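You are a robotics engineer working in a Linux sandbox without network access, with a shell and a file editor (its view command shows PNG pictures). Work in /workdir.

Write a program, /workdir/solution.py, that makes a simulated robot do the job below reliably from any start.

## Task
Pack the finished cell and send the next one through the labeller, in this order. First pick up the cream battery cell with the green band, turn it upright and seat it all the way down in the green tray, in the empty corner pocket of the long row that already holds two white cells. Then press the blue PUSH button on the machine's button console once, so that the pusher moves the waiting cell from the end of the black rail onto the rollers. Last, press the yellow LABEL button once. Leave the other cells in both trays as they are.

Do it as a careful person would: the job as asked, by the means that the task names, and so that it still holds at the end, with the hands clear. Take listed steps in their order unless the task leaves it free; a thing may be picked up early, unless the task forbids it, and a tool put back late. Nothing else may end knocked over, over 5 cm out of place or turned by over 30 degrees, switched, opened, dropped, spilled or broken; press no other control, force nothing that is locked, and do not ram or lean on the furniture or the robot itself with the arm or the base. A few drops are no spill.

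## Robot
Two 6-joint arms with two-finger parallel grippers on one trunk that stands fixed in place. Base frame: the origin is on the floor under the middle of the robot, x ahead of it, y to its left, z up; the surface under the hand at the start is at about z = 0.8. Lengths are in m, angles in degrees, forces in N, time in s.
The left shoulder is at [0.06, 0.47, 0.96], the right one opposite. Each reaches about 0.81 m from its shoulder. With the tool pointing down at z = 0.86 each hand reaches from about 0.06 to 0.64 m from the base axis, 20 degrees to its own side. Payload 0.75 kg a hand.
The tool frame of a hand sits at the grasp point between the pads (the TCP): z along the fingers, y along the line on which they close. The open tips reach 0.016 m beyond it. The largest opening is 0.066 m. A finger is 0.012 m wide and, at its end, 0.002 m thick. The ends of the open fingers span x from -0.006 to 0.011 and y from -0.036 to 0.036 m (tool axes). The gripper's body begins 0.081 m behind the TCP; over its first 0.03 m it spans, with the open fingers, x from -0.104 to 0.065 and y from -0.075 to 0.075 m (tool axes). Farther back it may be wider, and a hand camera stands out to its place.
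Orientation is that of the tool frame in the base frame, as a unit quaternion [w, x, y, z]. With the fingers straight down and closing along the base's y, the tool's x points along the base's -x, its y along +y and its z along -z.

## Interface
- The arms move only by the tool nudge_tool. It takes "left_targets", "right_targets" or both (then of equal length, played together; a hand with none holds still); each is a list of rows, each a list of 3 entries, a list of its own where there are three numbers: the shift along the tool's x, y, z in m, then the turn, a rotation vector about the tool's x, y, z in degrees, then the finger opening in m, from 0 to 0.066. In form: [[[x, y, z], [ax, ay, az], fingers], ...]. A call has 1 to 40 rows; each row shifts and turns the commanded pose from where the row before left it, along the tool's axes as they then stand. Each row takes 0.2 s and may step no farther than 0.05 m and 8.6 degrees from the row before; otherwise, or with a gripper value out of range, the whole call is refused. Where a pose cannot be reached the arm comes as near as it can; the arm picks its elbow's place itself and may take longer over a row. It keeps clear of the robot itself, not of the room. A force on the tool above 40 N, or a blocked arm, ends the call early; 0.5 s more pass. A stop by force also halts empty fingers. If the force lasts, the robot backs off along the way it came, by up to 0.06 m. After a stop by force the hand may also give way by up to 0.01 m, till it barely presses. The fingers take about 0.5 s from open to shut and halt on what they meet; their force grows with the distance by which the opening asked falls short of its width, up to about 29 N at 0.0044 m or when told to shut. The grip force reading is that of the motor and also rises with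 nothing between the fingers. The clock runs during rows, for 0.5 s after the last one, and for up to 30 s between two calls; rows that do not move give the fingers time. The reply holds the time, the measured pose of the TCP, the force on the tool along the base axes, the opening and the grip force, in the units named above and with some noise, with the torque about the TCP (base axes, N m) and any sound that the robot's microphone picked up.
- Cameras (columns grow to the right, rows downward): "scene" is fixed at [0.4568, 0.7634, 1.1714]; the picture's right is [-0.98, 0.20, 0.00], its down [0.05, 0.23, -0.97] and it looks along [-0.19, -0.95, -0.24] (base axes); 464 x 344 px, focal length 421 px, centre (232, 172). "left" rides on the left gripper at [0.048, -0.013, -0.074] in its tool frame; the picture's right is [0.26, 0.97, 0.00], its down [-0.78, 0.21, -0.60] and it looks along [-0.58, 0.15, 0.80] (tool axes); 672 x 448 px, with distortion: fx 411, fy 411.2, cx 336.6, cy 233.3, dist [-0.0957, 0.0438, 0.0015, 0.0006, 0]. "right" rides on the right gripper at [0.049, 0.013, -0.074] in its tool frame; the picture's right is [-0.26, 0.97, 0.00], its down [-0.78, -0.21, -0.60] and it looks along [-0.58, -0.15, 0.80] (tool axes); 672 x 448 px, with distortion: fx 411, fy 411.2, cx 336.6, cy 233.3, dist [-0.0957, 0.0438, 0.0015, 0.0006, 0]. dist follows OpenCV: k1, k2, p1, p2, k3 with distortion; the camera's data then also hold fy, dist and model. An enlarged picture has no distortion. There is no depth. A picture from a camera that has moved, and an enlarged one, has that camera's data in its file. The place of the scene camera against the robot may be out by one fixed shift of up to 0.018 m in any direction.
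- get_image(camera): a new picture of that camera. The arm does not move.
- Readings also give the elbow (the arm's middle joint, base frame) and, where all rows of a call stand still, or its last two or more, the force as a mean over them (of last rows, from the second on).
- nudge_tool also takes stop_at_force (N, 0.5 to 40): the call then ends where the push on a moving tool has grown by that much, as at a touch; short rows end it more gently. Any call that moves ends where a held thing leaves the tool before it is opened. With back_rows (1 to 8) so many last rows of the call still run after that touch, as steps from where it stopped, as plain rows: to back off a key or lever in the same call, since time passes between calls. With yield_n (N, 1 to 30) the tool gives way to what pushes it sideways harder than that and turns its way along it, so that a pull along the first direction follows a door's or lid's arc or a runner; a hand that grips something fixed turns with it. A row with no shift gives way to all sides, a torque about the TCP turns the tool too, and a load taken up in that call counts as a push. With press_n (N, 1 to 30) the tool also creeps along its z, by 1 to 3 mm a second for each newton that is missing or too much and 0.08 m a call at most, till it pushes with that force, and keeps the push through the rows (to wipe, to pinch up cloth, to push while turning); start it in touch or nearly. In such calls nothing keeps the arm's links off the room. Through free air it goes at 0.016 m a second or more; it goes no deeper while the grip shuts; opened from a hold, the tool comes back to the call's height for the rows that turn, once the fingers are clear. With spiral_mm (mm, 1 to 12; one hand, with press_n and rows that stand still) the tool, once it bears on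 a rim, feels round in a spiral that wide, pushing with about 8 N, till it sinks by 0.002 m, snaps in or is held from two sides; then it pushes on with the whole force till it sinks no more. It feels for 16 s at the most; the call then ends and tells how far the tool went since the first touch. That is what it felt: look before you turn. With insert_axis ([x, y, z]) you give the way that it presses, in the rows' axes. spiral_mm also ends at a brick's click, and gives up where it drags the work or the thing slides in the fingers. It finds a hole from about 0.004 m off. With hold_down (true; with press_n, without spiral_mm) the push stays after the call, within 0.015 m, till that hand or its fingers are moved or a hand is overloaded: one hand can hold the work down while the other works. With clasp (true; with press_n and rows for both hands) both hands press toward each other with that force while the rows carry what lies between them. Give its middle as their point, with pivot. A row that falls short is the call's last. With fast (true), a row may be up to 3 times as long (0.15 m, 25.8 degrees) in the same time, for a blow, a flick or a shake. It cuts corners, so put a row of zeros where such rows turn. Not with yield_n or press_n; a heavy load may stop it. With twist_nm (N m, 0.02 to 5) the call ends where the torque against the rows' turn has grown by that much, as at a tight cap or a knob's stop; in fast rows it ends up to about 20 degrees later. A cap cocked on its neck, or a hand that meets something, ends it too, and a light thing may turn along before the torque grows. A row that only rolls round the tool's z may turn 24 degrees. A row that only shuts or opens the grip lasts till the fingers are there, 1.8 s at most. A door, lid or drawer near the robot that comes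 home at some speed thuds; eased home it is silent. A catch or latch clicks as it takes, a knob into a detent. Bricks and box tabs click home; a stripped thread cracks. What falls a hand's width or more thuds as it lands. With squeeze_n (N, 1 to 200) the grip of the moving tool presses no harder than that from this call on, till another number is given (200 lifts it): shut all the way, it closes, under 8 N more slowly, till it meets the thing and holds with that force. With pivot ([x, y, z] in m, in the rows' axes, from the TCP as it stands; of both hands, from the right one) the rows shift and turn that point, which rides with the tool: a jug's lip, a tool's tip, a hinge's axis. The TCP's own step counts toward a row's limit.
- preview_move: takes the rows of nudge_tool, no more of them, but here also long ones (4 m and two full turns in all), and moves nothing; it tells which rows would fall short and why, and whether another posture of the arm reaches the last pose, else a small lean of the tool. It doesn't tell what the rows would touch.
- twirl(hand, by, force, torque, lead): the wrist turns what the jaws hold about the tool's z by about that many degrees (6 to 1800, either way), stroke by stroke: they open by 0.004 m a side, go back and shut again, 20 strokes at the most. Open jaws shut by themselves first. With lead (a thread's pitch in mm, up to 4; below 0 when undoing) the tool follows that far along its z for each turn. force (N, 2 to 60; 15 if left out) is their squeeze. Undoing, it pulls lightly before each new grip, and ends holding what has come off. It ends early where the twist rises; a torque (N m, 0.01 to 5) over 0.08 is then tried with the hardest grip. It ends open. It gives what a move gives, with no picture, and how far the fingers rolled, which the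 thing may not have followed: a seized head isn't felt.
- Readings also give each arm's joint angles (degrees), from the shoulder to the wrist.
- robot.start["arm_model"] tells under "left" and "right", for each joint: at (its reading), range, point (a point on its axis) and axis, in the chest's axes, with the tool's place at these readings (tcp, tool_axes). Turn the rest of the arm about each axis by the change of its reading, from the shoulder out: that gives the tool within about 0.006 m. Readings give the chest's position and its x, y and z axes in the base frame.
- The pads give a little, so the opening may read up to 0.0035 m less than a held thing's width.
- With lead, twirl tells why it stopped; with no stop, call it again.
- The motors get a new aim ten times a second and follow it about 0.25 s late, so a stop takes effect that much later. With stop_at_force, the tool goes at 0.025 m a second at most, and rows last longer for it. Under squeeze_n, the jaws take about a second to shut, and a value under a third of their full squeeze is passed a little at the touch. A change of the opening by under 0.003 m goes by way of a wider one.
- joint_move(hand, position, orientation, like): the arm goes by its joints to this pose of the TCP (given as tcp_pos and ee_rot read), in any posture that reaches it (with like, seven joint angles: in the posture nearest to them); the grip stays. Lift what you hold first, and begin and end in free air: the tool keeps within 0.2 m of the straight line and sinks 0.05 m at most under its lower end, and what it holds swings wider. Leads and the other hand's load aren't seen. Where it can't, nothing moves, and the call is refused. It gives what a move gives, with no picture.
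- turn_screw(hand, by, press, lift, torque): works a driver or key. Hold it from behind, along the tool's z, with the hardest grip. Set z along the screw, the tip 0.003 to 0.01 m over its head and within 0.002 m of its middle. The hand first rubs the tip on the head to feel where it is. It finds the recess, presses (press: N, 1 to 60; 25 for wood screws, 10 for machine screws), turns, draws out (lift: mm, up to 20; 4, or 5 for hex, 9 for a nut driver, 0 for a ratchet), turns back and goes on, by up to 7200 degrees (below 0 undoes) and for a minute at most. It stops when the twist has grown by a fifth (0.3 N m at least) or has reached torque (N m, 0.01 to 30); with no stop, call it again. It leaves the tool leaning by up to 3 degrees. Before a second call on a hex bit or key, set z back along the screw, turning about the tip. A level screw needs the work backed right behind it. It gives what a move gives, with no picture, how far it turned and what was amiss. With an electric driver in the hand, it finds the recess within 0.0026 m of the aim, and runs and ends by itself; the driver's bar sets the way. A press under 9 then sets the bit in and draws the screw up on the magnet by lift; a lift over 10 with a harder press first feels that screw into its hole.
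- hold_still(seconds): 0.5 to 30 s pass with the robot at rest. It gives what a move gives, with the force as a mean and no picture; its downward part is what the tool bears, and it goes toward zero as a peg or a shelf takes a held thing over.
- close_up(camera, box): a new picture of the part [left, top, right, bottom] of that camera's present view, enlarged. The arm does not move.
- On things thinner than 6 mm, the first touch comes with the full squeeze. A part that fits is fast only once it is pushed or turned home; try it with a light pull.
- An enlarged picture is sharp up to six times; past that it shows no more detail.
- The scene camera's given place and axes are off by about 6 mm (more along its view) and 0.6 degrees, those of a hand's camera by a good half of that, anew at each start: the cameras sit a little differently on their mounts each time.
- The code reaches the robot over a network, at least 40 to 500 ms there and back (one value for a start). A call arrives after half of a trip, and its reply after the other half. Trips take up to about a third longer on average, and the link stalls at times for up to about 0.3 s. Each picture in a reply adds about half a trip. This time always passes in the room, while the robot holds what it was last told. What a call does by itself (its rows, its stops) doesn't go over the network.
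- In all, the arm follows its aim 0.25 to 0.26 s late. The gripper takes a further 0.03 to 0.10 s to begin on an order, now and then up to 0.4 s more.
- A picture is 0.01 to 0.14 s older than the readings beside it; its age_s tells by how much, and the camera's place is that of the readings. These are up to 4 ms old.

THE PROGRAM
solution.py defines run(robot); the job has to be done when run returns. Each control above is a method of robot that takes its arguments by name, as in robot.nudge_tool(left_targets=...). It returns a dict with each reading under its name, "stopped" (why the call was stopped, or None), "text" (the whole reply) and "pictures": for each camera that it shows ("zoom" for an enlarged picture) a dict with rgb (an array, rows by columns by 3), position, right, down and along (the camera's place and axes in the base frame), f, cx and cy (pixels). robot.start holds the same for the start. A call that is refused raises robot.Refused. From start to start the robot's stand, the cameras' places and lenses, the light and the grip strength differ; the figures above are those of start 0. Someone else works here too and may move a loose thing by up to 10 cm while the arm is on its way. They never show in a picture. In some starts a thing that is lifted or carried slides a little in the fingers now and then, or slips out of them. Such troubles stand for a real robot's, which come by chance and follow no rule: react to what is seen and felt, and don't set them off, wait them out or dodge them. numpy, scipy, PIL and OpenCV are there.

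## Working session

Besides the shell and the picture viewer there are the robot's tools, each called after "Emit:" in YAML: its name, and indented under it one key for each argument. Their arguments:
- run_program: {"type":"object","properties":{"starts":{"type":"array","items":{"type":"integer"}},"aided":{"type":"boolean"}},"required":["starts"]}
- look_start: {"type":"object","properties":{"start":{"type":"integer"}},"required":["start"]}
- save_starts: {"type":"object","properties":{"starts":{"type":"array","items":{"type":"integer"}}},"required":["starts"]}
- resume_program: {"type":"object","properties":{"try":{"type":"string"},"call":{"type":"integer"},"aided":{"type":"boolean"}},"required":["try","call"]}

Start 0 reads:
time_s: 0.0
left_tcp_pos: [0.2599, 0.1298, 1.113]
left_ee_rot: [-0.003, 0.001, 1.0, 0.006]
left_force: [-0.1, -1.3, 0.4]
left_wrist_torque: [0.01, 0.02, 0.02]
left_grip_width: 0.0659
left_grip_force: 0.1
left_joint angles: [59.6, 8.7, 0.0, 68.7, 0.0, 103.3, 59.5]
left_elbow: [0.113, 0.38, 1.248]
right_tcp_pos: [0.2711, -0.1025, 1.0862]
right_ee_rot: [-0.004, -0.001, 1.0, -0.004]
right_force: [0.4, 0.6, 0.0]
right_wrist_torque: [-0.01, -0.01, -0.02]
right_grip_width: 0.0659
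right_grip_force: 0.0
right_joint angles: [60.1, 13.9, 0.0, 66.7, 0.2, 100.0, 59.9]
right_elbow: [0.1251, -0.357, 1.237]
chest position: [-0.0002, -0.0, 0.9599]
chest axes: [[1.0, -0.0002, 0.0], [0.0002, 1.0, 0.0], [0.0, 0.0, 1.0]]
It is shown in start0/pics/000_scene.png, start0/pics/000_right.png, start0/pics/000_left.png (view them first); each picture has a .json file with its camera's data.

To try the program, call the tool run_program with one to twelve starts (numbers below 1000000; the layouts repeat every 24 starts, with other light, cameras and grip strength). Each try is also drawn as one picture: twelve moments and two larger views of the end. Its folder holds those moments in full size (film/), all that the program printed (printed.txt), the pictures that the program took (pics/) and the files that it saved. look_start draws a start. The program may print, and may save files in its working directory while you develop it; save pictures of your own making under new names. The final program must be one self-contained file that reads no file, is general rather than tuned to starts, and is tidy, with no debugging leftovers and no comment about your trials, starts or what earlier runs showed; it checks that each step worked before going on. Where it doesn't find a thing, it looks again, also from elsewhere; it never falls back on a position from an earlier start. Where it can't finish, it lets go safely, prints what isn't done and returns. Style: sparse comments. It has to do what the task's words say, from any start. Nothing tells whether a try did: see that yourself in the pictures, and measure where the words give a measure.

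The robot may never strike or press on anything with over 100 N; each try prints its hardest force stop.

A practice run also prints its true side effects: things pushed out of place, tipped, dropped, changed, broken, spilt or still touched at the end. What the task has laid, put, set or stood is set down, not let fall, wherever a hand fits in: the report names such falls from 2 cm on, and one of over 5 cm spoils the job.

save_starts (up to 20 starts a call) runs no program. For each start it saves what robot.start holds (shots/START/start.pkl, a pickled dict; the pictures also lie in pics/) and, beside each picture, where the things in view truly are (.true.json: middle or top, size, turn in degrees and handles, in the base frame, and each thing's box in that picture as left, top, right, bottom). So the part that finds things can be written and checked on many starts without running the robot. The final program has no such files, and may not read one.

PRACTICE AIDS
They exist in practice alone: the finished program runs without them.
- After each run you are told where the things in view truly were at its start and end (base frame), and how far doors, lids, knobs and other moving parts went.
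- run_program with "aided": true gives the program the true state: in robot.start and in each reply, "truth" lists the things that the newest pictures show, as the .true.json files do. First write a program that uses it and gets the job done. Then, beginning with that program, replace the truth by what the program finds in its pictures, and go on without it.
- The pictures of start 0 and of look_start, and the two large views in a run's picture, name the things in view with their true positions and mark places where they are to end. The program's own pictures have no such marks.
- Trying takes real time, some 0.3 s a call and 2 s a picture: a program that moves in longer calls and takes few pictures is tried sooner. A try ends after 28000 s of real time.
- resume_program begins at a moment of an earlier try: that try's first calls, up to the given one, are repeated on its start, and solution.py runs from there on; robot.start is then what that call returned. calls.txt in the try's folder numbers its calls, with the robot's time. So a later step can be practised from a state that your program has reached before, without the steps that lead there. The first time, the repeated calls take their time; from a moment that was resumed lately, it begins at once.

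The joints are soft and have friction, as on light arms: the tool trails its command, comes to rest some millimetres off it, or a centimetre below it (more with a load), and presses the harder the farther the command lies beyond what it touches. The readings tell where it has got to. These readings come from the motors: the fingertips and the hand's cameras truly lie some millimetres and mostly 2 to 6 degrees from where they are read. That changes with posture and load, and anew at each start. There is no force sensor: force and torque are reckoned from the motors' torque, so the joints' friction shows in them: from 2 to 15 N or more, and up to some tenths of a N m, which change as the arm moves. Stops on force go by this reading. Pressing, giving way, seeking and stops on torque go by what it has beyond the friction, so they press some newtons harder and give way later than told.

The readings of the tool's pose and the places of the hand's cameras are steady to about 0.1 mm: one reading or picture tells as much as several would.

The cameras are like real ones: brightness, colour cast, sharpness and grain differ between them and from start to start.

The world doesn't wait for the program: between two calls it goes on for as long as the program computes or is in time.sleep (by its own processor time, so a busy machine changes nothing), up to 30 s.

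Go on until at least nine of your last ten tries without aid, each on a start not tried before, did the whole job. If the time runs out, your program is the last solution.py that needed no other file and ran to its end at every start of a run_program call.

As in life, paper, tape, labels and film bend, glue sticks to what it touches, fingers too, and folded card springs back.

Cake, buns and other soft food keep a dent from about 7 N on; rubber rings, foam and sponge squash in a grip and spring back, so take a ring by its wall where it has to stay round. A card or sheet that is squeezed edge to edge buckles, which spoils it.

```bash
cd /workdir; ls -laR . | head -50; cat start0/pics/*.json; nproc; python3 -c "import cv2, scipy, numpy; print(cv2.__version__, scipy.__version__, numpy.__version__)"; pip list 2>/dev/null
```

```text
.:
total 16
drwxr-xr-x  4 agent agent 4096 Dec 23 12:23 .
drwxr-xr-x 22 root  root  4096 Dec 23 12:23 ..
drwxr-xr-x  2 agent agent 4096 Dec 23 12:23 pics
drwxr-xr-x  3 agent agent 4096 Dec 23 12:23 start0

./pics:
total 8
drwxr-xr-x 2 agent agent 4096 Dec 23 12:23 .
drwxr-xr-x 4 agent agent 4096 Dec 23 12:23 ..

./start0:
total 12
drwxr-xr-x 3 agent agent 4096 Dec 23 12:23 .
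drwxr-xr-x 4 agent agent 4096 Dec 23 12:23 ..
drwxr-xr-x 2 agent agent 4096 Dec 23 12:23 pics

./start0/pics:
total 1024
drwxr-xr-x 2 agent agent   4096 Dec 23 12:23 .
drwxr-xr-x 3 agent agent   4096 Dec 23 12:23 ..
-rw-r--r-- 1 agent agent    275 Jan  1  1970 000_left.json
-rw-r--r-- 1 agent agent 438231 Jan  1  1970 000_left.png
-rw-r--r-- 1 agent agent    277 Jan  1  1970 000_right.json
-rw-r--r-- 1 agent agent 345507 Jan  1  1970 000_right.png
-rw-r--r-- 1 agent agent    197 Jan  1  1970 000_scene.json
-rw-r--r-- 1 agent agent 239852 Jan  1  1970 000_scene.png
{"position": [0.2125, 0.1163, 1.1873], "right": [-0.2562, 0.9665, 0.0129], "down": [0.7785, 0.1983, 0.5955], "along": [0.573, 0.1627, -0.8032], "f": 411.0, "cx": 336.6, "cy": 233.3, "fy": 411.2, "dist": [-0.0957, 0.0438, 0.0015, 0.0006, 0], "model": "radial", "age_s": 0.031}{"position": [0.222, -0.0883, 1.1608], "right": [0.2524, 0.9676, -0.0092], "down": [0.7803, -0.1979, 0.5933], "along": [0.5722, -0.157, -0.8049], "f": 411.0, "cx": 336.6, "cy": 233.3, "fy": 411.2, "dist": [-0.0957, 0.0438, 0.0015, 0.0006, 0], "model": "radial", "age_s": 0.053}{"position": [0.4568, 0.7634, 1.1714], "right": [-0.9803, 0.1978, 0.0], "down": [0.0474, 0.2349, -0.9709], "along": [-0.192, -0.9517, -0.2396], "f": 421.2, "cx": 232.0, "cy": 172.0, "age_s": 0.088}2
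4.12.0 1.16.1 2.3.5
```

View /workdir/start0/pics/000_scene.png

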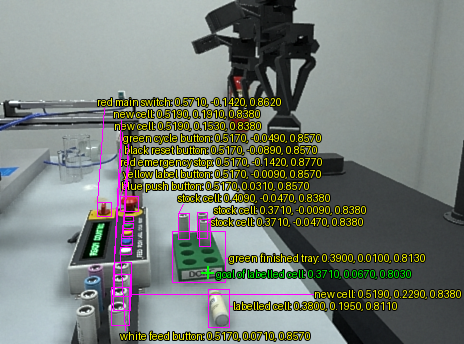

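View /workdir/start0/pics/000_right.png

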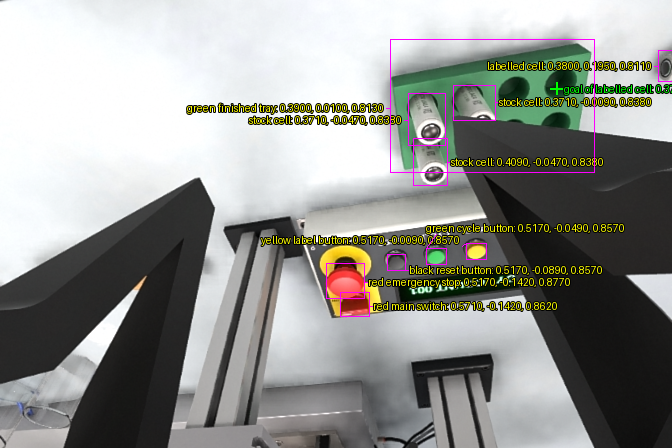

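View /workdir/start0/pics/000_left.png

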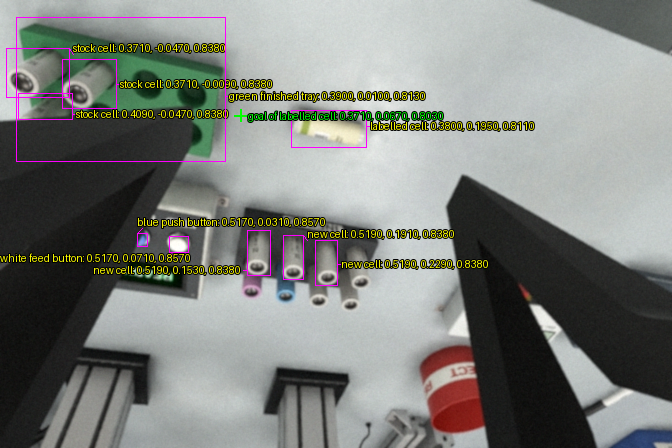

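Emit:
save_starts:
  starts: [0,1,2,3,4,5,6,7,8,9,10,11]

```text
shots/0: start.pkl, pics/000_scene.true.json, pics/000_right.true.json, pics/000_left.true.json
shots/1: start.pkl, pics/000_scene.true.json, pics/000_right.true.json, pics/000_left.true.json
shots/2: start.pkl, pics/000_scene.true.json, pics/000_right.true.json, pics/000_left.true.json
shots/3: start.pkl, pics/000_scene.true.json, pics/000_right.true.json, pics/000_left.true.json
shots/4: start.pkl, pics/000_scene.true.json, pics/000_right.true.json, pics/000_left.true.json
shots/5: start.pkl, pics/000_scene.true.json, pics/000_right.true.json, pics/000_left.true.json
shots/6: start.pkl, pics/000_scene.true.json, pics/000_right.true.json, pics/000_left.true.json
shots/7: start.pkl, pics/000_scene.true.json, pics/000_right.true.json, pics/000_left.true.json
shots/8: start.pkl, pics/000_scene.true.json, pics/000_right.true.json, pics/000_left.true.json
shots/9: start.pkl, pics/000_scene.true.json, pics/000_right.true.json, pics/000_left.true.json
shots/10: start.pkl, pics/000_scene.true.json, pics/000_right.true.json, pics/000_left.true.json
shots/11: start.pkl, pics/000_scene.true.json, pics/000_right.true.json, pics/000_left.true.json
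```

Emit:
look_start:
  start: 1

```text
time_s: 0.0
left_tcp_pos: [0.2626, 0.1229, 1.0866]
left_ee_rot: [-0.002, 0.0, 1.0, 0.004]
left_force: [-1.4, 1.1, -0.5]
left_wrist_torque: [0.03, -0.04, 0.02]
left_grip_width: 0.066
left_grip_force: 0.1
left_joint angles: [59.7, 9.1, 0.0, 73.3, 0.0, 98.1, 59.7]
left_elbow: [0.1141, 0.3779, 1.247]
right_tcp_pos: [0.3112, -0.1695, 1.0867]
right_ee_rot: [-0.003, -0.001, 1.0, -0.004]
right_force: [0.2, -0.1, -0.2]
right_wrist_torque: [-0.01, 0.0, -0.01]
right_grip_width: 0.066
right_grip_force: 0.0
right_joint angles: [50.1, 7.0, 0.0, 76.1, 0.1, 97.5, 50.0]
right_elbow: [0.1211, -0.3969, 1.2501]
chest position: [0.0, -0.0001, 0.9599]
chest axes: [[1.0, 0.0, 0.0], [0.0, 1.0, 0.0], [0.0, 0.0, 1.0]]
pictures: runs/002_start1/pics/000_scene.png, runs/002_start1/pics/000_right.png, runs/002_start1/pics/000_left.png
```

Emit:
save_starts:
  starts: [12,13,14,15,16,17,18,19,20,21,22,23]

```text
shots/12: start.pkl, pics/000_scene.true.json, pics/000_right.true.json, pics/000_left.true.json
shots/13: start.pkl, pics/000_scene.true.json, pics/000_right.true.json, pics/000_left.true.json
shots/14: start.pkl, pics/000_scene.true.json, pics/000_right.true.json, pics/000_left.true.json
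shots/15: start.pkl, pics/000_scene.true.json, pics/000_right.true.json, pics/000_left.true.json
shots/16: start.pkl, pics/000_scene.true.json, pics/000_right.true.json, pics/000_left.true.json
shots/17: start.pkl, pics/000_scene.true.json, pics/000_right.true.json, pics/000_left.true.json
shots/18: start.pkl, pics/000_scene.true.json, pics/000_right.true.json, pics/000_left.true.json
shots/19: start.pkl, pics/000_scene.true.json, pics/000_right.true.json, pics/000_left.true.json
shots/20: start.pkl, pics/000_scene.true.json, pics/000_right.true.json, pics/000_left.true.json
shots/21: start.pkl, pics/000_scene.true.json, pics/000_right.true.json, pics/000_left.true.json
shots/22: start.pkl, pics/000_scene.true.json, pics/000_right.true.json, pics/000_left.true.json
shots/23: start.pkl, pics/000_scene.true.json, pics/000_right.true.json, pics/000_left.true.json
```

```bash
cd /workdir; ls shots/0 shots/0/pics; cat shots/0/pics/000_scene.true.json; echo; python3 -c "
import pickle
s=pickle.load(open('shots/0/start.pkl','rb'))
for k,v in s.items():
    if k=='pictures':
        for c,p in v.items(): print(c,{a:(b if a!='rgb' else b.shape) for a,b in p.items()})
    else: print(k,v)
"
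```

```text
shots/0:
pics
start.pkl

shots/0/pics:
000_left.json
000_left.png
000_left.true.json
000_right.json
000_right.png
000_right.true.json
000_scene.json
000_scene.png
000_scene.true.json
{"time_s": 0.0, "things": [{"name": "labelled cell", "centre": [0.38, 0.195, 0.811], "size": [0.021, 0.021, 0.07], "yaw": 0.0, "tilt": 90, "foot_top_z": [0.796, 0.825], "box": [208, 289, 229, 327]}, {"name": "green finished tray pocket two", "top": [0.371, 0.067, 0.803], "size": [0.024, 0.024], "yaw": 180.0}, {"name": "blue push button", "centre": [0.517, 0.031, 0.857], "handles": [[0.517, 0.031, 0.861]], "moves": "slides", "axis": [0.0, 0.0, -1.0], "now": -0.0, "shut_open": [0.0, 0.003], "box": [121, 238, 132, 245]}, {"name": "yellow label button", "centre": [0.517, -0.009, 0.857], "handles": [[0.517, -0.009, 0.861]], "moves": "slides", "axis": [0.0, 0.0, -1.0], "now": -0.0, "shut_open": [0.0, 0.003], "box": [123, 230, 132, 236]}, {"name": "stock cell", "centre": [0.371, -0.047, 0.838], "size": [0.021, 0.021, 0.07], "yaw": -90.0, "tilt": 0, "foot_top_z": [0.803, 0.873], "box": [197, 212, 207, 238]}, {"name": "stock cell", "centre": [0.371, -0.009, 0.838], "size": [0.021, 0.021, 0.07], "yaw": -90.0, "tilt": 0, "foot_top_z": [0.803, 0.873], "box": [199, 219, 210, 246]}, {"name": "stock cell", "centre": [0.409, -0.047, 0.838], "size": [0.021, 0.021, 0.07], "yaw": -90.0, "tilt": 0, "foot_top_z": [0.803, 0.873], "box": [178, 213, 189, 239]}, {"name": "green finished tray", "centre": [0.39, 0.01, 0.813], "size": [0.082, 0.158, 0.026], "yaw": 180.0, "tilt": 0, "foot_top_z": [0.8, 0.826], "box": [172, 231, 225, 282]}, {"name": "red emergency stop", "centre": [0.517, -0.142, 0.877], "handles": [[0.517, -0.142, 0.879]], "moves": "slides", "axis": [0.0, 0.0, -1.0], "now": 0.0, "shut_open":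 [0.0, 0.006], "box": [120, 196, 138, 211]}, {"name": "black reset button", "centre": [0.517, -0.089, 0.857], "handles": [[0.517, -0.089, 0.861]], "moves": "slides", "axis": [0.0, 0.0, -1.0], "now": -0.0, "shut_open": [0.0, 0.003], "box": [124, 216, 133, 221]}, {"name": "green cycle button", "centre": [0.517, -0.049, 0.857], "handles": [[0.517, -0.049, 0.861]], "moves": "slides", "axis": [0.0, 0.0, -1.0], "now": -0.0, "shut_open": [0.0, 0.003], "box": [123, 223, 133, 228]}, {"name": "white feed button", "centre": [0.517, 0.071, 0.857], "handles": [[0.517, 0.071, 0.861]], "moves": "slides", "axis": [0.0, 0.0, -1.0], "now": -0.0, "shut_open": [0.0, 0.003], "box": [120, 247, 131, 254]}, {"name": "new cell", "centre": [0.519, 0.153, 0.838], "size": [0.021, 0.021, 0.07], "yaw": -61.0, "tilt": 0, "foot_top_z": [0.803, 0.873], "box": [114, 262, 131, 296]}, {"name": "new cell", "centre": [0.519, 0.191, 0.838], "size": [0.021, 0.021, 0.07], "yaw": -99.0, "tilt": 0, "foot_top_z": [0.803, 0.873], "box": [113, 274, 130, 310]}, {"name": "red main switch", "centre": [0.571, -0.142, 0.862], "handles": [[0.571, -0.142, 0.868]], "moves": "turns", "axis": [0.0, 0.0, -1.0], "pivot": [0.571, -0.142, 0.853], "now": 90.0, "shut_open": [0.0, 90.0], "box": [97, 202, 111, 216]}, {"name": "new cell", "centre": [0.519, 0.229, 0.838], "size": [0.021, 0.021, 0.07], "yaw": 94.0, "tilt": 0, "foot_top_z": [0.803, 0.873], "box": [111, 287, 129, 325]}]}
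stopped None
text time_s: 0.0
left_tcp_pos: [0.2599, 0.1298, 1.113]
left_ee_rot: [-0.003, 0.001, 1.0, 0.006]
left_force: [-0.1, -1.3, 0.4]
left_wrist_torque: [0.01, 0.02, 0.02]
left_grip_width: 0.0659
left_grip_force: 0.1
left_joint angles: [59.6, 8.7, 0.0, 68.7, 0.0, 103.3, 59.5]
left_elbow: [0.113, 0.38, 1.248]
right_tcp_pos: [0.2711, -0.1025, 1.0862]
right_ee_rot: [-0.004, -0.001, 1.0, -0.004]
right_force: [0.4, 0.6, 0.0]
right_wrist_torque: [-0.01, -0.01, -0.02]
right_grip_width: 0.0659
right_grip_force: 0.0
right_joint angles: [60.1, 13.9, 0.0, 66.7, 0.2, 100.0, 59.9]
right_elbow: [0.1251, -0.357, 1.237]
chest position: [-0.0002, -0.0, 0.9599]
chest axes: [[1.0, -0.0002, 0.0], [0.0002, 1.0, 0.0], [0.0, 0.0, 1.0]]
time_s 0.0
left_tcp_pos [0.2599, 0.1298, 1.113]
left_ee_rot [-0.003, 0.001, 1.0, 0.006]
left_force [-0.1, -1.3, 0.4]
left_wrist_torque [0.01, 0.02, 0.02]
left_grip_width 0.0659
left_grip_force 0.1
left_joint angles [59.6, 8.7, 0.0, 68.7, 0.0, 103.3, 59.5]
left_elbow [0.113, 0.38, 1.248]
right_tcp_pos [0.2711, -0.1025, 1.0862]
right_ee_rot [-0.004, -0.001, 1.0, -0.004]
right_force [0.4, 0.6, 0.0]
right_wrist_torque [-0.01, -0.01, -0.02]
right_grip_width 0.0659
right_grip_force 0.0
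right_joint angles [60.1, 13.9, 0.0, 66.7, 0.2, 100.0, 59.9]
right_elbow [0.1251, -0.357, 1.237]
chest position [-0.0002, -0.0, 0.9599]
chest axes [[1.0, -0.0002, 0.0], [0.0002, 1.0, 0.0], [0.0, 0.0, 1.0]]
scene {'position': array([0.4568, 0.7634, 1.1714]), 'right': array([-0.9803,  0.1978,  0.    ]), 'down': array([ 0.0474,  0.2349, -0.9709]), 'along': array([-0.192 , -0.9517, -0.2396]), 'f': 421.2, 'cx': 232.0, 'cy': 172.0, 'age_s': 0.088, 'rgb': (344, 464, 3)}
right {'position': array([ 0.222 , -0.0883,  1.1608]), 'right': array([ 0.2524,  0.9676, -0.0092]), 'down': array([ 0.7803, -0.1979,  0.5933]), 'along': array([ 0.5722, -0.157 , -0.8049]), 'f': 411.0, 'cx': 336.6, 'cy': 233.3, 'fy': 411.2, 'dist': array([-0.0957,  0.0438,  0.0015,  0.0006,  0.    ]), 'model': 'radial', 'age_s': 0.053, 'rgb': (448, 672, 3)}
left {'position': array([0.2125, 0.1163, 1.1873]), 'right': array([-0.2562,  0.9665,  0.0129]), 'down': array([0.7785, 0.1983, 0.5955]), 'along': array([ 0.573 ,  0.1627, -0.8032]), 'f': 411.0, 'cx': 336.6, 'cy': 233.3, 'fy': 411.2, 'dist': array([-0.0957,  0.0438,  0.0015,  0.0006,  0.    ]), 'model': 'radial', 'age_s': 0.031, 'rgb': (448, 672, 3)}
arm_model {'left': {'at': [59.59, 8.7, 0.0, 68.74, -0.02, 103.32, 59.48], 'range': [[-175.0, 175.0], [-104.0, 70.0], [0.0, 0.0], [2.0, 178.0], [-175.0, 175.0], [-105.0, 126.0], [-175.0, 175.0]], 'point': [[0.06, 0.47, -0.048], [0.06, 0.47, 0.0], [0.06, 0.47, 0.0], [0.1128, 0.3801, 0.2875], [0.2116, 0.2117, 0.331], [0.261, 0.1276, 0.3528], [0.2603, 0.1288, 0.248]], 'axis': [[0.0, 0.0, -1.0], [0.8624, 0.5063, 0.0], [0.0, 0.0, 0.0], [0.8624, 0.5063, 0.0], [-0.4941, 0.8418, -0.2174], [0.8623, 0.5063, 0.0004], [0.0064, -0.0117, 0.9999]], 'slides': [False, False, False, False, False, False, False], 'tcp': [0.2598, 0.1299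, 0.153], 'tool_axes': [[-1.0, 0.001, 0.0056], [0.001, 0.9999, 0.0117], [-0.0056, 0.0117, -0.9999]]}, 'right': {'at': [60.07, 13.92, 0.0, 66.69, 0.17, 100.04, 59.9], 'range': [[-175.0, 175.0], [-104.0, 70.0], [0.0, 0.0], [2.0, 178.0], [-175.0, 175.0], [-105.0, 126.0], [-175.0, 175.0]], 'point': [[0.06, -0.47, -0.0481], [0.06, -0.47, 0.0], [0.06, -0.47, 0.0], [0.1249, -0.3574, 0.2769], [0.2233, -0.1864, 0.3095], [0.2725, -0.1009, 0.3258], [0.2717, -0.1017, 0.2211]], 'axis': [[0.0, 0.0, 1.0], [-0.8666, 0.499, 0.0], [0.0, 0.0, 0.0], [-0.8666, 0.499, 0.0], [0.4923, 0.855, 0.1632], [-0.8668, 0.4986, 0.003], [-0.0082, -0.0083, -0.9999]], 'slides': [False, False, False, False, False, False, False], 'tcp': [0.271, -0.1025, 0.1261], 'tool_axes': [[-1.0, -0.0027, 0.0074], [-0.0027, 1.0, -0.0082], [-0.0074, -0.0083, -0.9999]]}}
```

View /workdir/runs/002_start1/pics/000_scene.png

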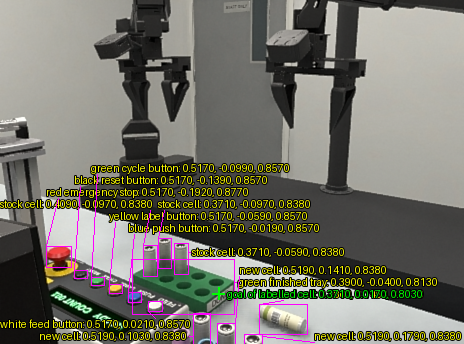

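```bash
cd /workdir; cat > lst.py <<'E'
import json,pickle,numpy as np,cv2
for s in range(24):
    T={}
    for c in ['scene','left','right']:
        for t in json.load(open(f'shots/{s}/pics/000_{c}.true.json'))['things']:
            T.setdefault(t['name'],[])
            k=t.get('centre',t.get('top'))
            if not any(k==x[0] for x in T[t['name']]): T[t['name']].append((k,t.get('yaw')))
    st=pickle.load(open(f'shots/{s}/start.pkl','rb'))
    print(s,'cell',T.get('labelled cell'),'tray',T.get('green finished tray'),'pock',[(k,v) for k,v in T.items() if 'pocket' in k],'blue',T.get('blue push button'),'yel',T.get('yellow label button'))
    print('    stock',[x[0] for x in T.get('stock cell',[])],'cam',st['pictures']['scene']['position'],st['pictures']['scene']['f'],st['left_tcp_pos'],st['right_tcp_pos'], st['chest position'])
print(T.keys())
for c in ['scene','left','right']:
  for h in range(2):
    ims=[]
    for s in range(12*h,12*h+12):
        st=pickle.load(open(f'shots/{s}/start.pkl','rb'))
        im=cv2.resize(st['pictures'][c]['rgb'][:,:,::-1],(500,340),interpolation=cv2.INTER_AREA).copy()
        cv2.putText(im,str(s),(5,25),0,0.8,(0,0,255),2)
        ims.append(im)
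    cv2.imwrite(f'pics/sheet_{c}{h}.png',np.vstack([np.hstack(ims[i*3:i*3+3]) for i in range(4)]))
E
python3 lst.py
```

```text
0 cell [([0.38, 0.195, 0.811], 0.0)] tray [([0.39, 0.01, 0.813], 180.0)] pock [('green finished tray pocket two', [([0.371, 0.067, 0.803], 180.0)])] blue [([0.517, 0.031, 0.857], None)] yel [([0.517, -0.009, 0.857], None)]
    stock [[0.371, -0.047, 0.838], [0.371, -0.009, 0.838], [0.409, -0.047, 0.838]] cam [0.4568 0.7634 1.1714] 421.2 [0.2599, 0.1298, 1.113] [0.2711, -0.1025, 1.0862] [-0.0002, -0.0, 0.9599]
1 cell [([0.38, 0.145, 0.811], 0.0)] tray [([0.39, -0.04, 0.813], -180.0)] pock [('green finished tray pocket two', [([0.371, 0.017, 0.803], -180.0)])] blue [([0.517, -0.019, 0.857], None)] yel [([0.517, -0.059, 0.857], None)]
    stock [[0.371, -0.097, 0.838], [0.409, -0.097, 0.838], [0.371, -0.059, 0.838]] cam [0.9021 0.4002 1.198 ] 431.3 [0.2626, 0.1229, 1.0866] [0.3112, -0.1695, 1.0867] [0.0, -0.0001, 0.9599]
2 cell [([0.38, 0.095, 0.811], 0.0)] tray [([0.39, -0.09, 0.813], -180.0)] pock [('green finished tray pocket two', [([0.371, -0.033, 0.803], -180.0)])] blue [([0.517, -0.069, 0.857], None)] yel [([0.517, -0.109, 0.857], None)]
    stock [[0.371, -0.147, 0.838], [0.409, -0.147, 0.838], [0.371, -0.109, 0.838]] cam [0.6156 0.5916 1.1459] 403.4 [0.272, 0.1007, 1.1138] [0.3448, -0.2379, 1.0873] [-0.0001, -0.0, 0.96]
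3 cell [([0.38, 0.195, 0.811], 0.0)] tray [([0.39, 0.01, 0.813], 180.0)] pock [('green finished tray pocket two', [([0.371, 0.067, 0.803], 180.0)])] blue [([0.517, 0.031, 0.857], None)] yel [([0.517, -0.009, 0.857], None)]
    stock [[0.371, -0.047, 0.838], [0.371, -0.009, 0.838], [0.409, -0.047, 0.838]] cam [0.6095 0.7043 1.2504] 426.3 [0.3168, 0.1592, 1.0862] [0.2779, -0.0838, 1.085] [-0.0001, 0.0001, 0.96]
4 cell [([0.38, 0.145, 0.811], 0.0)] tray [([0.39, -0.04, 0.813], 180.0)] pock [('green finished tray pocket two', [([0.371, 0.017, 0.803], 180.0)])] blue [([0.517, -0.019, 0.857], None)] yel [([0.517, -0.059, 0.857], None)]
    stock [[0.371, -0.097, 0.838], [0.371, -0.059, 0.838], [0.409, -0.097, 0.838]] cam [0.8501 0.9189 1.3098] 472.6 [0.3145, 0.1636, 1.0863] [0.2605, -0.1279, 1.0866] [0.0, 0.0, 0.96]
5 cell [([0.38, 0.095, 0.811], 0.0)] tray [([0.39, -0.09, 0.813], -180.0)] pock [('green finished tray pocket two', [([0.371, -0.033, 0.803], -180.0)])] blue [([0.517, -0.069, 0.857], None)] yel [([0.517, -0.109, 0.857], None)]
    stock [[0.371, -0.147, 0.838], [0.409, -0.147, 0.838], [0.371, -0.109, 0.838]] cam [0.805  0.4747 1.1232] 408.5 [0.2821, 0.0685, 1.1061] [0.3497, -0.2298, 1.0874] [0.0, 0.0002, 0.96]
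6 cell [([0.38, 0.195, 0.811], 0.0)] tray [([0.39, 0.01, 0.813], 180.0)] pock [('green finished tray pocket two', [([0.371, 0.067, 0.803], 180.0)])] blue [([0.517, 0.031, 0.857], None)] yel [([0.517, -0.009, 0.857], None)]
    stock [[0.371, -0.047, 0.838], [0.371, -0.009, 0.838], [0.409, -0.047, 0.838]] cam [0.2393 1.1209 1.2825] 472.6 [0.3064, 0.1786, 1.087] [0.2791, -0.0774, 1.0852] [-0.0, -0.0001, 0.9601]
7 cell [([0.38, 0.145, 0.811], 0.0)] tray [([0.39, -0.04, 0.813], 180.0)] pock [('green finished tray pocket two', [([0.371, 0.017, 0.803], 180.0)])] blue [([0.517, -0.019, 0.857], None)] yel [([0.517, -0.059, 0.857], None)]
    stock [[0.371, -0.097, 0.838], [0.371, -0.059, 0.838], [0.409, -0.097, 0.838]] cam [0.697  0.6473 1.1521] 432.4 [0.2651, 0.1173, 1.0857] [0.27, -0.1059, 1.0863] [-0.0001, 0.0001, 0.9602]
8 cell [([0.38, 0.095, 0.811], 0.0)] tray [([0.39, -0.09, 0.813], -180.0)] pock [('green finished tray pocket two', [([0.371, -0.033, 0.803], -180.0)])] blue [([0.517, -0.069, 0.857], None)] yel [([0.517, -0.109, 0.857], None)]
    stock [[0.371, -0.147, 0.838], [0.409, -0.147, 0.838], [0.371, -0.109, 0.838]] cam [0.4926 0.6345 1.1594] 405.6 [0.2735, 0.0983, 1.0859] [0.3508, -0.2274, 1.0874] [0.0, -0.0, 0.9601]
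9 cell [([0.38, 0.145, 0.811], 0.0)] tray [([0.39, -0.04, 0.813], -180.0)] pock [('green finished tray pocket two', [([0.371, 0.017, 0.803], -180.0)])] blue [([0.517, -0.019, 0.857], None)] yel [([0.517, -0.059, 0.857], None)]
    stock [[0.371, -0.097, 0.838], [0.371, -0.059, 0.838], [0.409, -0.097, 0.838]] cam [0.8688 0.921  1.3149] 472.6 [0.2609, 0.1284, 1.1178] [0.2664, -0.1133, 1.0861] [0.0002, 0.0, 0.9602]
10 cell [([0.38, 0.095, 0.811], 0.0)] tray [([0.39, -0.09, 0.813], -180.0)] pock [('green finished tray pocket two', [([0.371, -0.033, 0.803], -180.0)])] blue [([0.517, -0.069, 0.857], None)] yel [([0.517, -0.109, 0.857], None)]
    stock [[0.371, -0.147, 0.838], [0.371, -0.109, 0.838], [0.409, -0.147, 0.838]] cam [0.8811 0.4125 1.1765] 433.1 [0.269, 0.1094, 1.0856] [0.305, -0.1804, 1.1218] [0.0002, -0.0001, 0.96]
11 cell [([0.38, 0.145, 0.811], 0.0)] tray [([0.39, -0.04, 0.813], 180.0)] pock [('green finished tray pocket two', [([0.371, 0.017, 0.803], 180.0)])] blue [([0.517, -0.019, 0.857], None)] yel [([0.517, -0.059, 0.857], None)]
    stock [[0.371, -0.097, 0.838], [0.371, -0.059, 0.838], [0.409, -0.097, 0.838]] cam [0.642  0.6807 1.1974] 440.4 [0.2745, 0.0938, 1.0854] [0.2729, -0.0976, 1.0851] [0.0, -0.0, 0.96]
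12 cell [([0.38, 0.095, 0.811], 0.0)] tray [([0.39, -0.09, 0.813], -180.0)] pock [('green finished tray pocket two', [([0.371, -0.033, 0.803], -180.0)])] blue [([0.517, -0.069, 0.857], None)] yel [([0.517, -0.109, 0.857], None)]
    stock [[0.371, -0.147, 0.838], [0.409, -0.147, 0.838], [0.371, -0.109, 0.838]] cam [0.8573 0.3616 1.2749] 445.0 [0.2837, 0.0613, 1.0844] [0.348, -0.2322, 1.0861] [-0.0001, -0.0002, 0.9599]
13 cell [([0.38, 0.145, 0.811], 0.0)] tray [([0.39, -0.04, 0.813], 180.0)] pock [('green finished tray pocket two', [([0.371, 0.017, 0.803], 180.0)])] blue [([0.517, -0.019, 0.857], None)] yel [([0.517, -0.059, 0.857], None)]
    stock [[0.371, -0.097, 0.838], [0.371, -0.059, 0.838], [0.409, -0.097, 0.838]] cam [0.5388 0.7153 1.1776] 434.0 [0.2765, 0.0891, 1.0852] [0.2678, -0.112, 1.0861] [-0.0002, 0.0001, 0.9599]
14 cell [([0.38, 0.095, 0.811], 0.0)] tray [([0.39, -0.09, 0.813], -180.0)] pock [('green finished tray pocket two', [([0.371, -0.033, 0.803], -180.0)])] blue [([0.517, -0.069, 0.857], None)] yel [([0.517, -0.109, 0.857], None)]
    stock [[0.371, -0.147, 0.838], [0.371, -0.109, 0.838], [0.409, -0.147, 0.838]] cam [0.6472 0.6105 1.1946] 430.1 [0.2754, 0.0923, 1.0855] [0.3121, -0.1672, 1.0864] [-0.0001, 0.0, 0.9599]
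15 cell [([0.38, 0.145, 0.811], 0.0)] tray [([0.39, -0.04, 0.813], 180.0)] pock [('green finished tray pocket two', [([0.371, 0.017, 0.803], 180.0)])] blue [([0.517, -0.019, 0.857], None)] yel [([0.517, -0.059, 0.857], None)]
    stock [[0.371, -0.097, 0.838], [0.371, -0.059, 0.838], [0.409, -0.097, 0.838]] cam [0.4881 0.6974 1.2481] 424.1 [0.2751, 0.0923, 1.086] [0.2614, -0.1261, 1.0865] [-0.0001, -0.0, 0.96]
16 cell [([0.38, 0.095, 0.811], 0.0)] tray [([0.39, -0.09, 0.813], 180.0)] pock [('green finished tray pocket two', [([0.371, -0.033, 0.803], 180.0)])] blue [([0.517, -0.069, 0.857], None)] yel [([0.517, -0.109, 0.857], None)]
    stock [[0.371, -0.109, 0.838], [0.371, -0.147, 0.838], [0.409, -0.147, 0.838]] cam [0.9176 0.359  1.2613] 471.4 [0.2815, 0.0708, 1.0851] [0.2617, -0.1248, 1.0863] [-0.0001, -0.0001, 0.9601]
17 cell [([0.38, 0.145, 0.811], 0.0)] tray [([0.39, -0.04, 0.813], 180.0)] pock [('green finished tray pocket two', [([0.371, 0.017, 0.803], 180.0)])] blue [([0.517, -0.019, 0.857], None)] yel [([0.517, -0.059, 0.857], None)]
    stock [[0.371, -0.097, 0.838], [0.371, -0.059, 0.838], [0.409, -0.097, 0.838]] cam [0.53   0.6843 1.285 ] 431.1 [0.275, 0.093, 1.086] [0.2728, -0.0986, 1.1067] [-0.0, -0.0001, 0.9601]
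18 cell [([0.38, 0.095, 0.811], 0.0)] tray [([0.39, -0.09, 0.813], 180.0)] pock [('green finished tray pocket two', [([0.371, -0.033, 0.803], 180.0)])] blue [([0.517, -0.069, 0.857], None)] yel [([0.517, -0.109, 0.857], None)]
    stock [[0.371, -0.109, 0.838], [0.371, -0.147, 0.838], [0.409, -0.147, 0.838]] cam [ 0.9964 -0.0456  1.3087] 466.5 [0.2823, 0.0691, 1.11] [0.2641, -0.1191, 1.0864] [-0.0001, -0.0, 0.9599]
19 cell [([0.38, 0.145, 0.811], 0.0)] tray [([0.39, -0.04, 0.813], 180.0)] pock [('green finished tray pocket two', [([0.371, 0.017, 0.803], 180.0)])] blue [([0.517, -0.019, 0.857], None)] yel [([0.517, -0.059, 0.857], None)]
    stock [[0.371, -0.097, 0.838], [0.371, -0.059, 0.838], [0.409, -0.097, 0.838]] cam [0.9512 0.327  1.2688] 472.6 [0.2685, 0.1106, 1.0856] [0.2753, -0.09, 1.0858] [-0.0001, 0.0, 0.96]
20 cell [([0.38, 0.095, 0.811], 0.0)] tray [([0.39, -0.09, 0.813], 180.0)] pock [('green finished tray pocket two', [([0.371, -0.033, 0.803], 180.0)])] blue [([0.517, -0.069, 0.857], None)] yel [([0.517, -0.109, 0.857], None)]
    stock [[0.371, -0.147, 0.838], [0.371, -0.109, 0.838], [0.409, -0.147, 0.838]] cam [0.6447 0.6156 1.1867] 431.0 [0.2727, 0.099, 1.0853] [0.3125, -0.167, 1.1325] [-0.0, -0.0, 0.9599]
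21 cell [([0.38, 0.145, 0.811], 0.0)] tray [([0.39, -0.04, 0.813], -180.0)] pock [('green finished tray pocket two', [([0.371, 0.017, 0.803], -180.0)])] blue [([0.517, -0.019, 0.857], None)] yel [([0.517, -0.059, 0.857], None)]
    stock [[0.371, -0.097, 0.838], [0.371, -0.059, 0.838], [0.409, -0.097, 0.838]] cam [0.7809 0.5506 1.235 ] 436.0 [0.3111, 0.1701, 1.0866] [0.2657, -0.1174, 1.0859] [-0.0001, 0.0001, 0.96]
22 cell [([0.38, 0.095, 0.811], 0.0)] tray [([0.39, -0.09, 0.813], 180.0)] pock [('green finished tray pocket two', [([0.371, -0.033, 0.803], 180.0)])] blue [([0.517, -0.069, 0.857], None)] yel [([0.517, -0.109, 0.857], None)]
    stock [[0.371, -0.147, 0.838], [0.371, -0.109, 0.838], [0.409, -0.147, 0.838]] cam [0.8839 0.3405 1.2976] 463.2 [0.2708, 0.1047, 1.0861] [0.3073, -0.1759, 1.0864] [-0.0001, -0.0001, 0.96]
23 cell [([0.38, 0.095, 0.811], 0.0)] tray [([0.39, -0.09, 0.813], -180.0)] pock [('green finished tray pocket two', [([0.371, -0.033, 0.803], -180.0)])] blue [([0.517, -0.069, 0.857], None)] yel [([0.517, -0.109, 0.857], None)]
    stock [[0.371, -0.147, 0.838], [0.409, -0.147, 0.838], [0.371, -0.109, 0.838]] cam [-0.2297 -0.5099  1.1217] 472.6 [0.2801, 0.0746, 1.0847] [0.346, -0.2351, 1.0863] [0.0001, -0.0001, 0.9601]
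dict_keys(['labelled cell', 'green finished tray pocket two', 'blue push button', 'yellow label button', 'stock cell', 'red emergency stop', 'black reset button', 'green cycle button', 'green finished tray', 'red main switch', 'new cell', 'white feed button'])
```

View /workdir/pics/sheet_scene0.png

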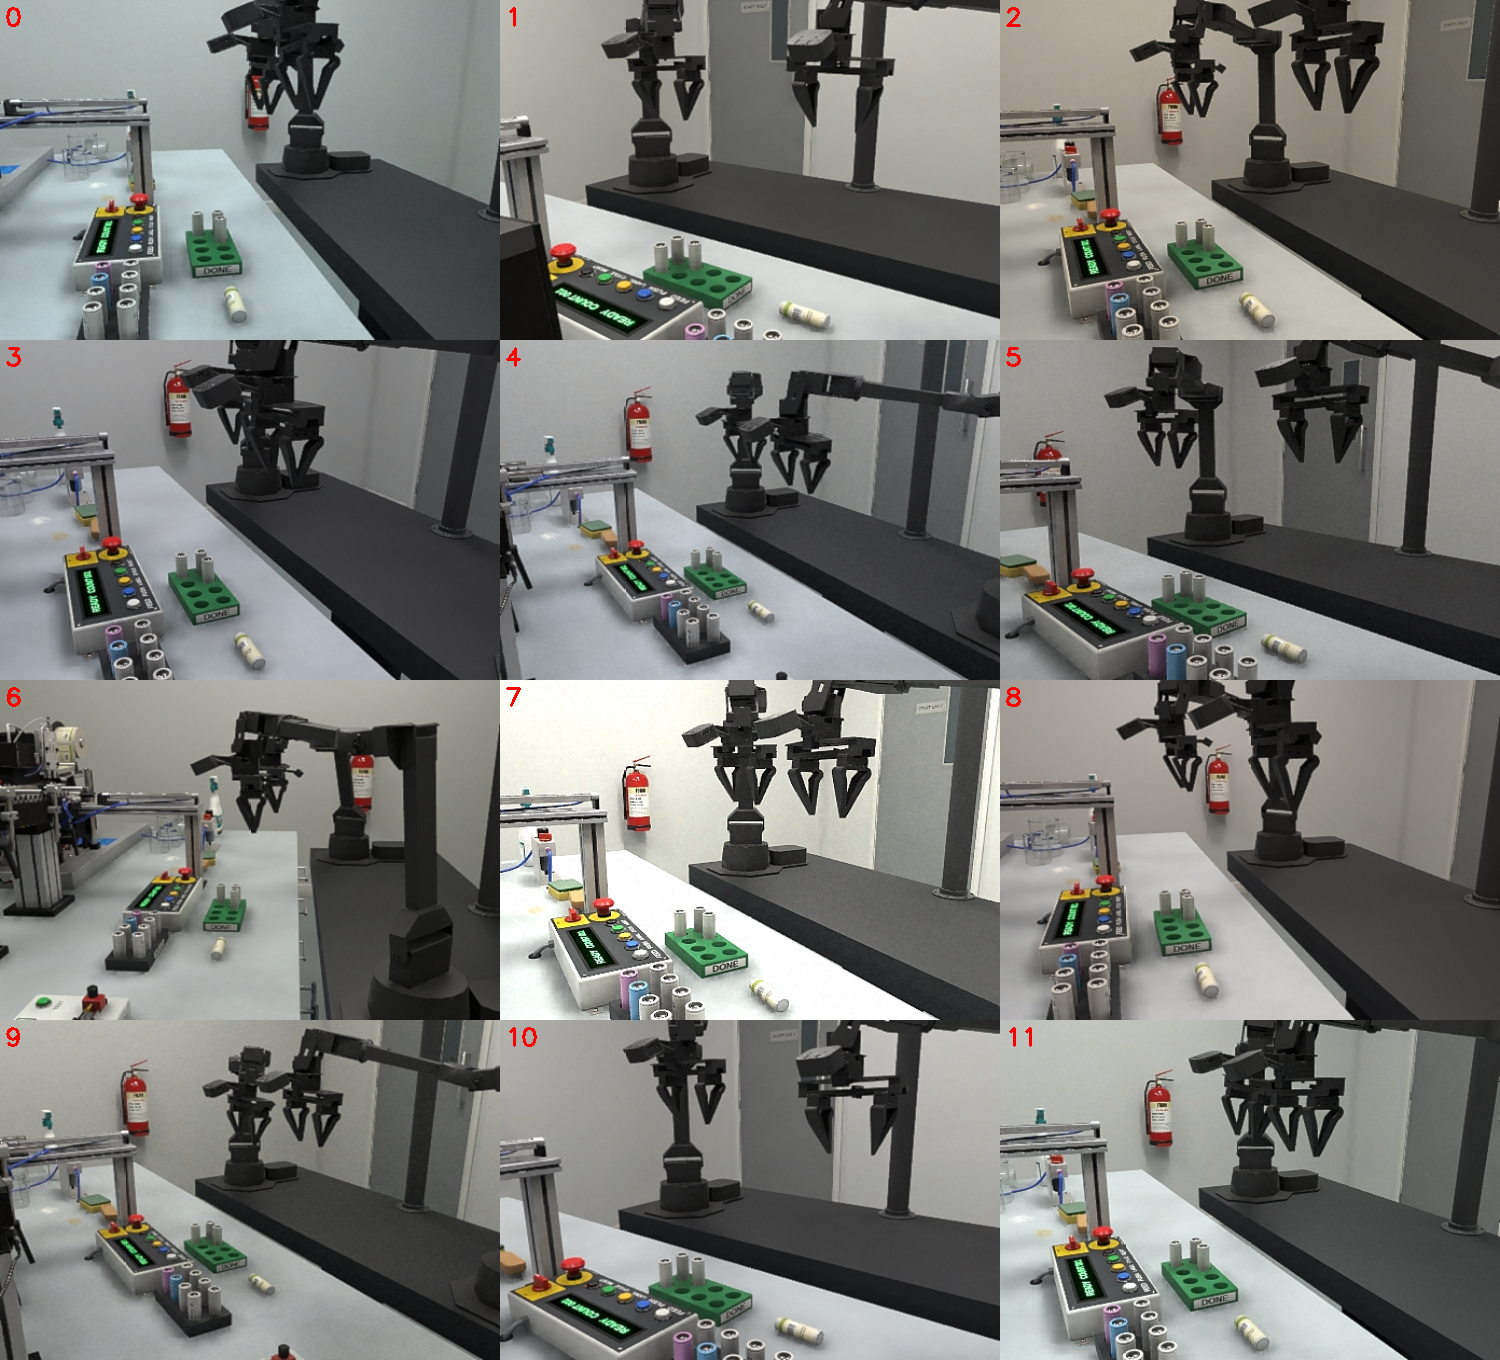

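View /workdir/pics/sheet_left0.png

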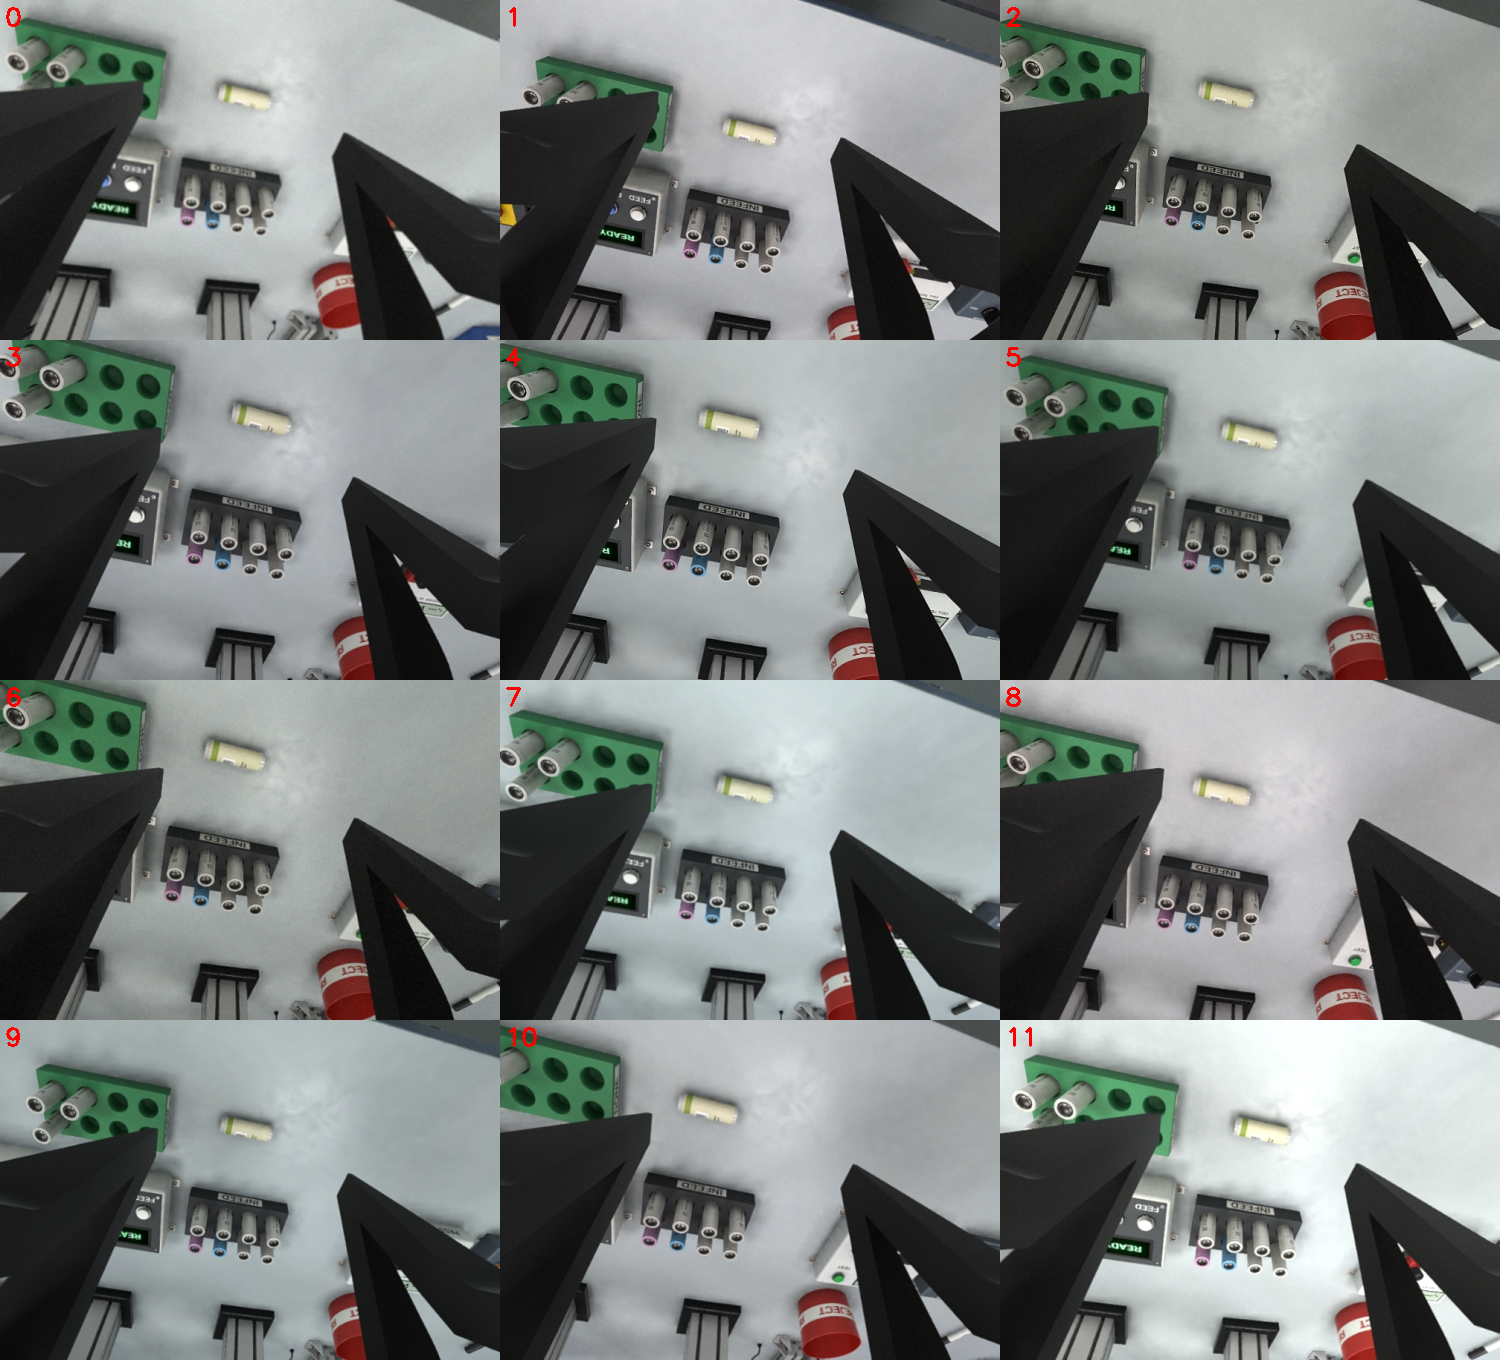

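```bash
cd /workdir; cat > solution.py <<'E'
import numpy as np, pickle, os
from scipy.spatial.transform import Rotation as Rot

def pose(r,h):
    w,x,y,z=r[h+'_ee_rot']
    return np.array(r[h+'_tcp_pos'],float),Rot.from_quat([x,y,z,w]).as_matrix()
def tool(az,tilt,roll=0):
    # z points along azimuth az, tilted from straight down
    R0=np.array([[-1,0,0],[0,1,0],[0,0,-1.]])
    return Rot.from_euler('z',az,degrees=True).as_matrix()@Rot.from_euler('y',-tilt,degrees=True).as_matrix()@R0@Rot.from_euler('z',roll,degrees=True).as_matrix()
def run(robot):
    print(os.getcwd(), os.listdir('.'))
    r=robot.start
    cmd={h:pose(r,h) for h in ('left','right')}
    def go(h,p,R,g=0.066):
        p0,R0=cmd[h]; p=np.array(p,float)
        rv=Rot.from_matrix(R0.T@R).as_rotvec()
        n=int(max(np.linalg.norm(p-p0)/0.03,np.degrees(np.linalg.norm(rv))/7))+1
        rows=[]
        for i in range(n):
            Ri=R0@Rot.from_rotvec(rv*i/n).as_matrix()
            rows.append([list(Ri.T@(p-p0)/n),list(np.degrees(rv)/n),g])
        r=robot.nudge_tool(**{h+'_targets':rows})
        cmd[h]=(p,R)
        pm,Rm=pose(r,h)
        print('go',h,p,'err',np.round((pm-p)*1000,1),np.round(Rot.from_matrix(Rm@R.T).as_rotvec(degrees=True),2),r['stopped'],r[h+'_force'],r[h+'_joint angles'],r['time_s'],list(r.get('pictures',{})))
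        return r
    robot.close_up(camera='scene',box=[170,0,340,126])
    robot.close_up(camera='left',box=[270,90,390,170])
    r=go('left',[0.30,0.35,1.1],tool(0,0))
    print(r['text'])
    robot.close_up(camera='scene',box=[170,0,340,126])
    go('right',[0.36,0.0,1.02],tool(45,0))
    r=robot.get_image(camera='right'); print(r['text'])
    robot.get_image(camera='scene')
    go('right',[0.38,0.10,0.93],tool(90,25))
    robot.get_image(camera='right')
    robot.get_image(camera='scene')
    go('right',[0.38,0.15,0.87],tool(90,30))
    robot.get_image(camera='right')
    robot.close_up(camera='scene',box=[100,120,400,344])
    go('right',[0.38,0.1,1.0],tool(90,30))
    go('right',[0.45,-0.03,0.98],tool(45,15),0)
    robot.get_image(camera='right')
    go('right',[0.45,-0.03,1.15],tool(10,35))
    robot.get_image(camera='right')
    go('right',[0.35,0.0,1.05],tool(0,0))
    go('right',[0.36,0.06,0.98],tool(-90,-20))
    go('right',[0.371,0.067,0.95],tool(-180,-45))
    robot.get_image(camera='right')
    robot.get_image(camera='scene')
E
```

```text
(no output)
```

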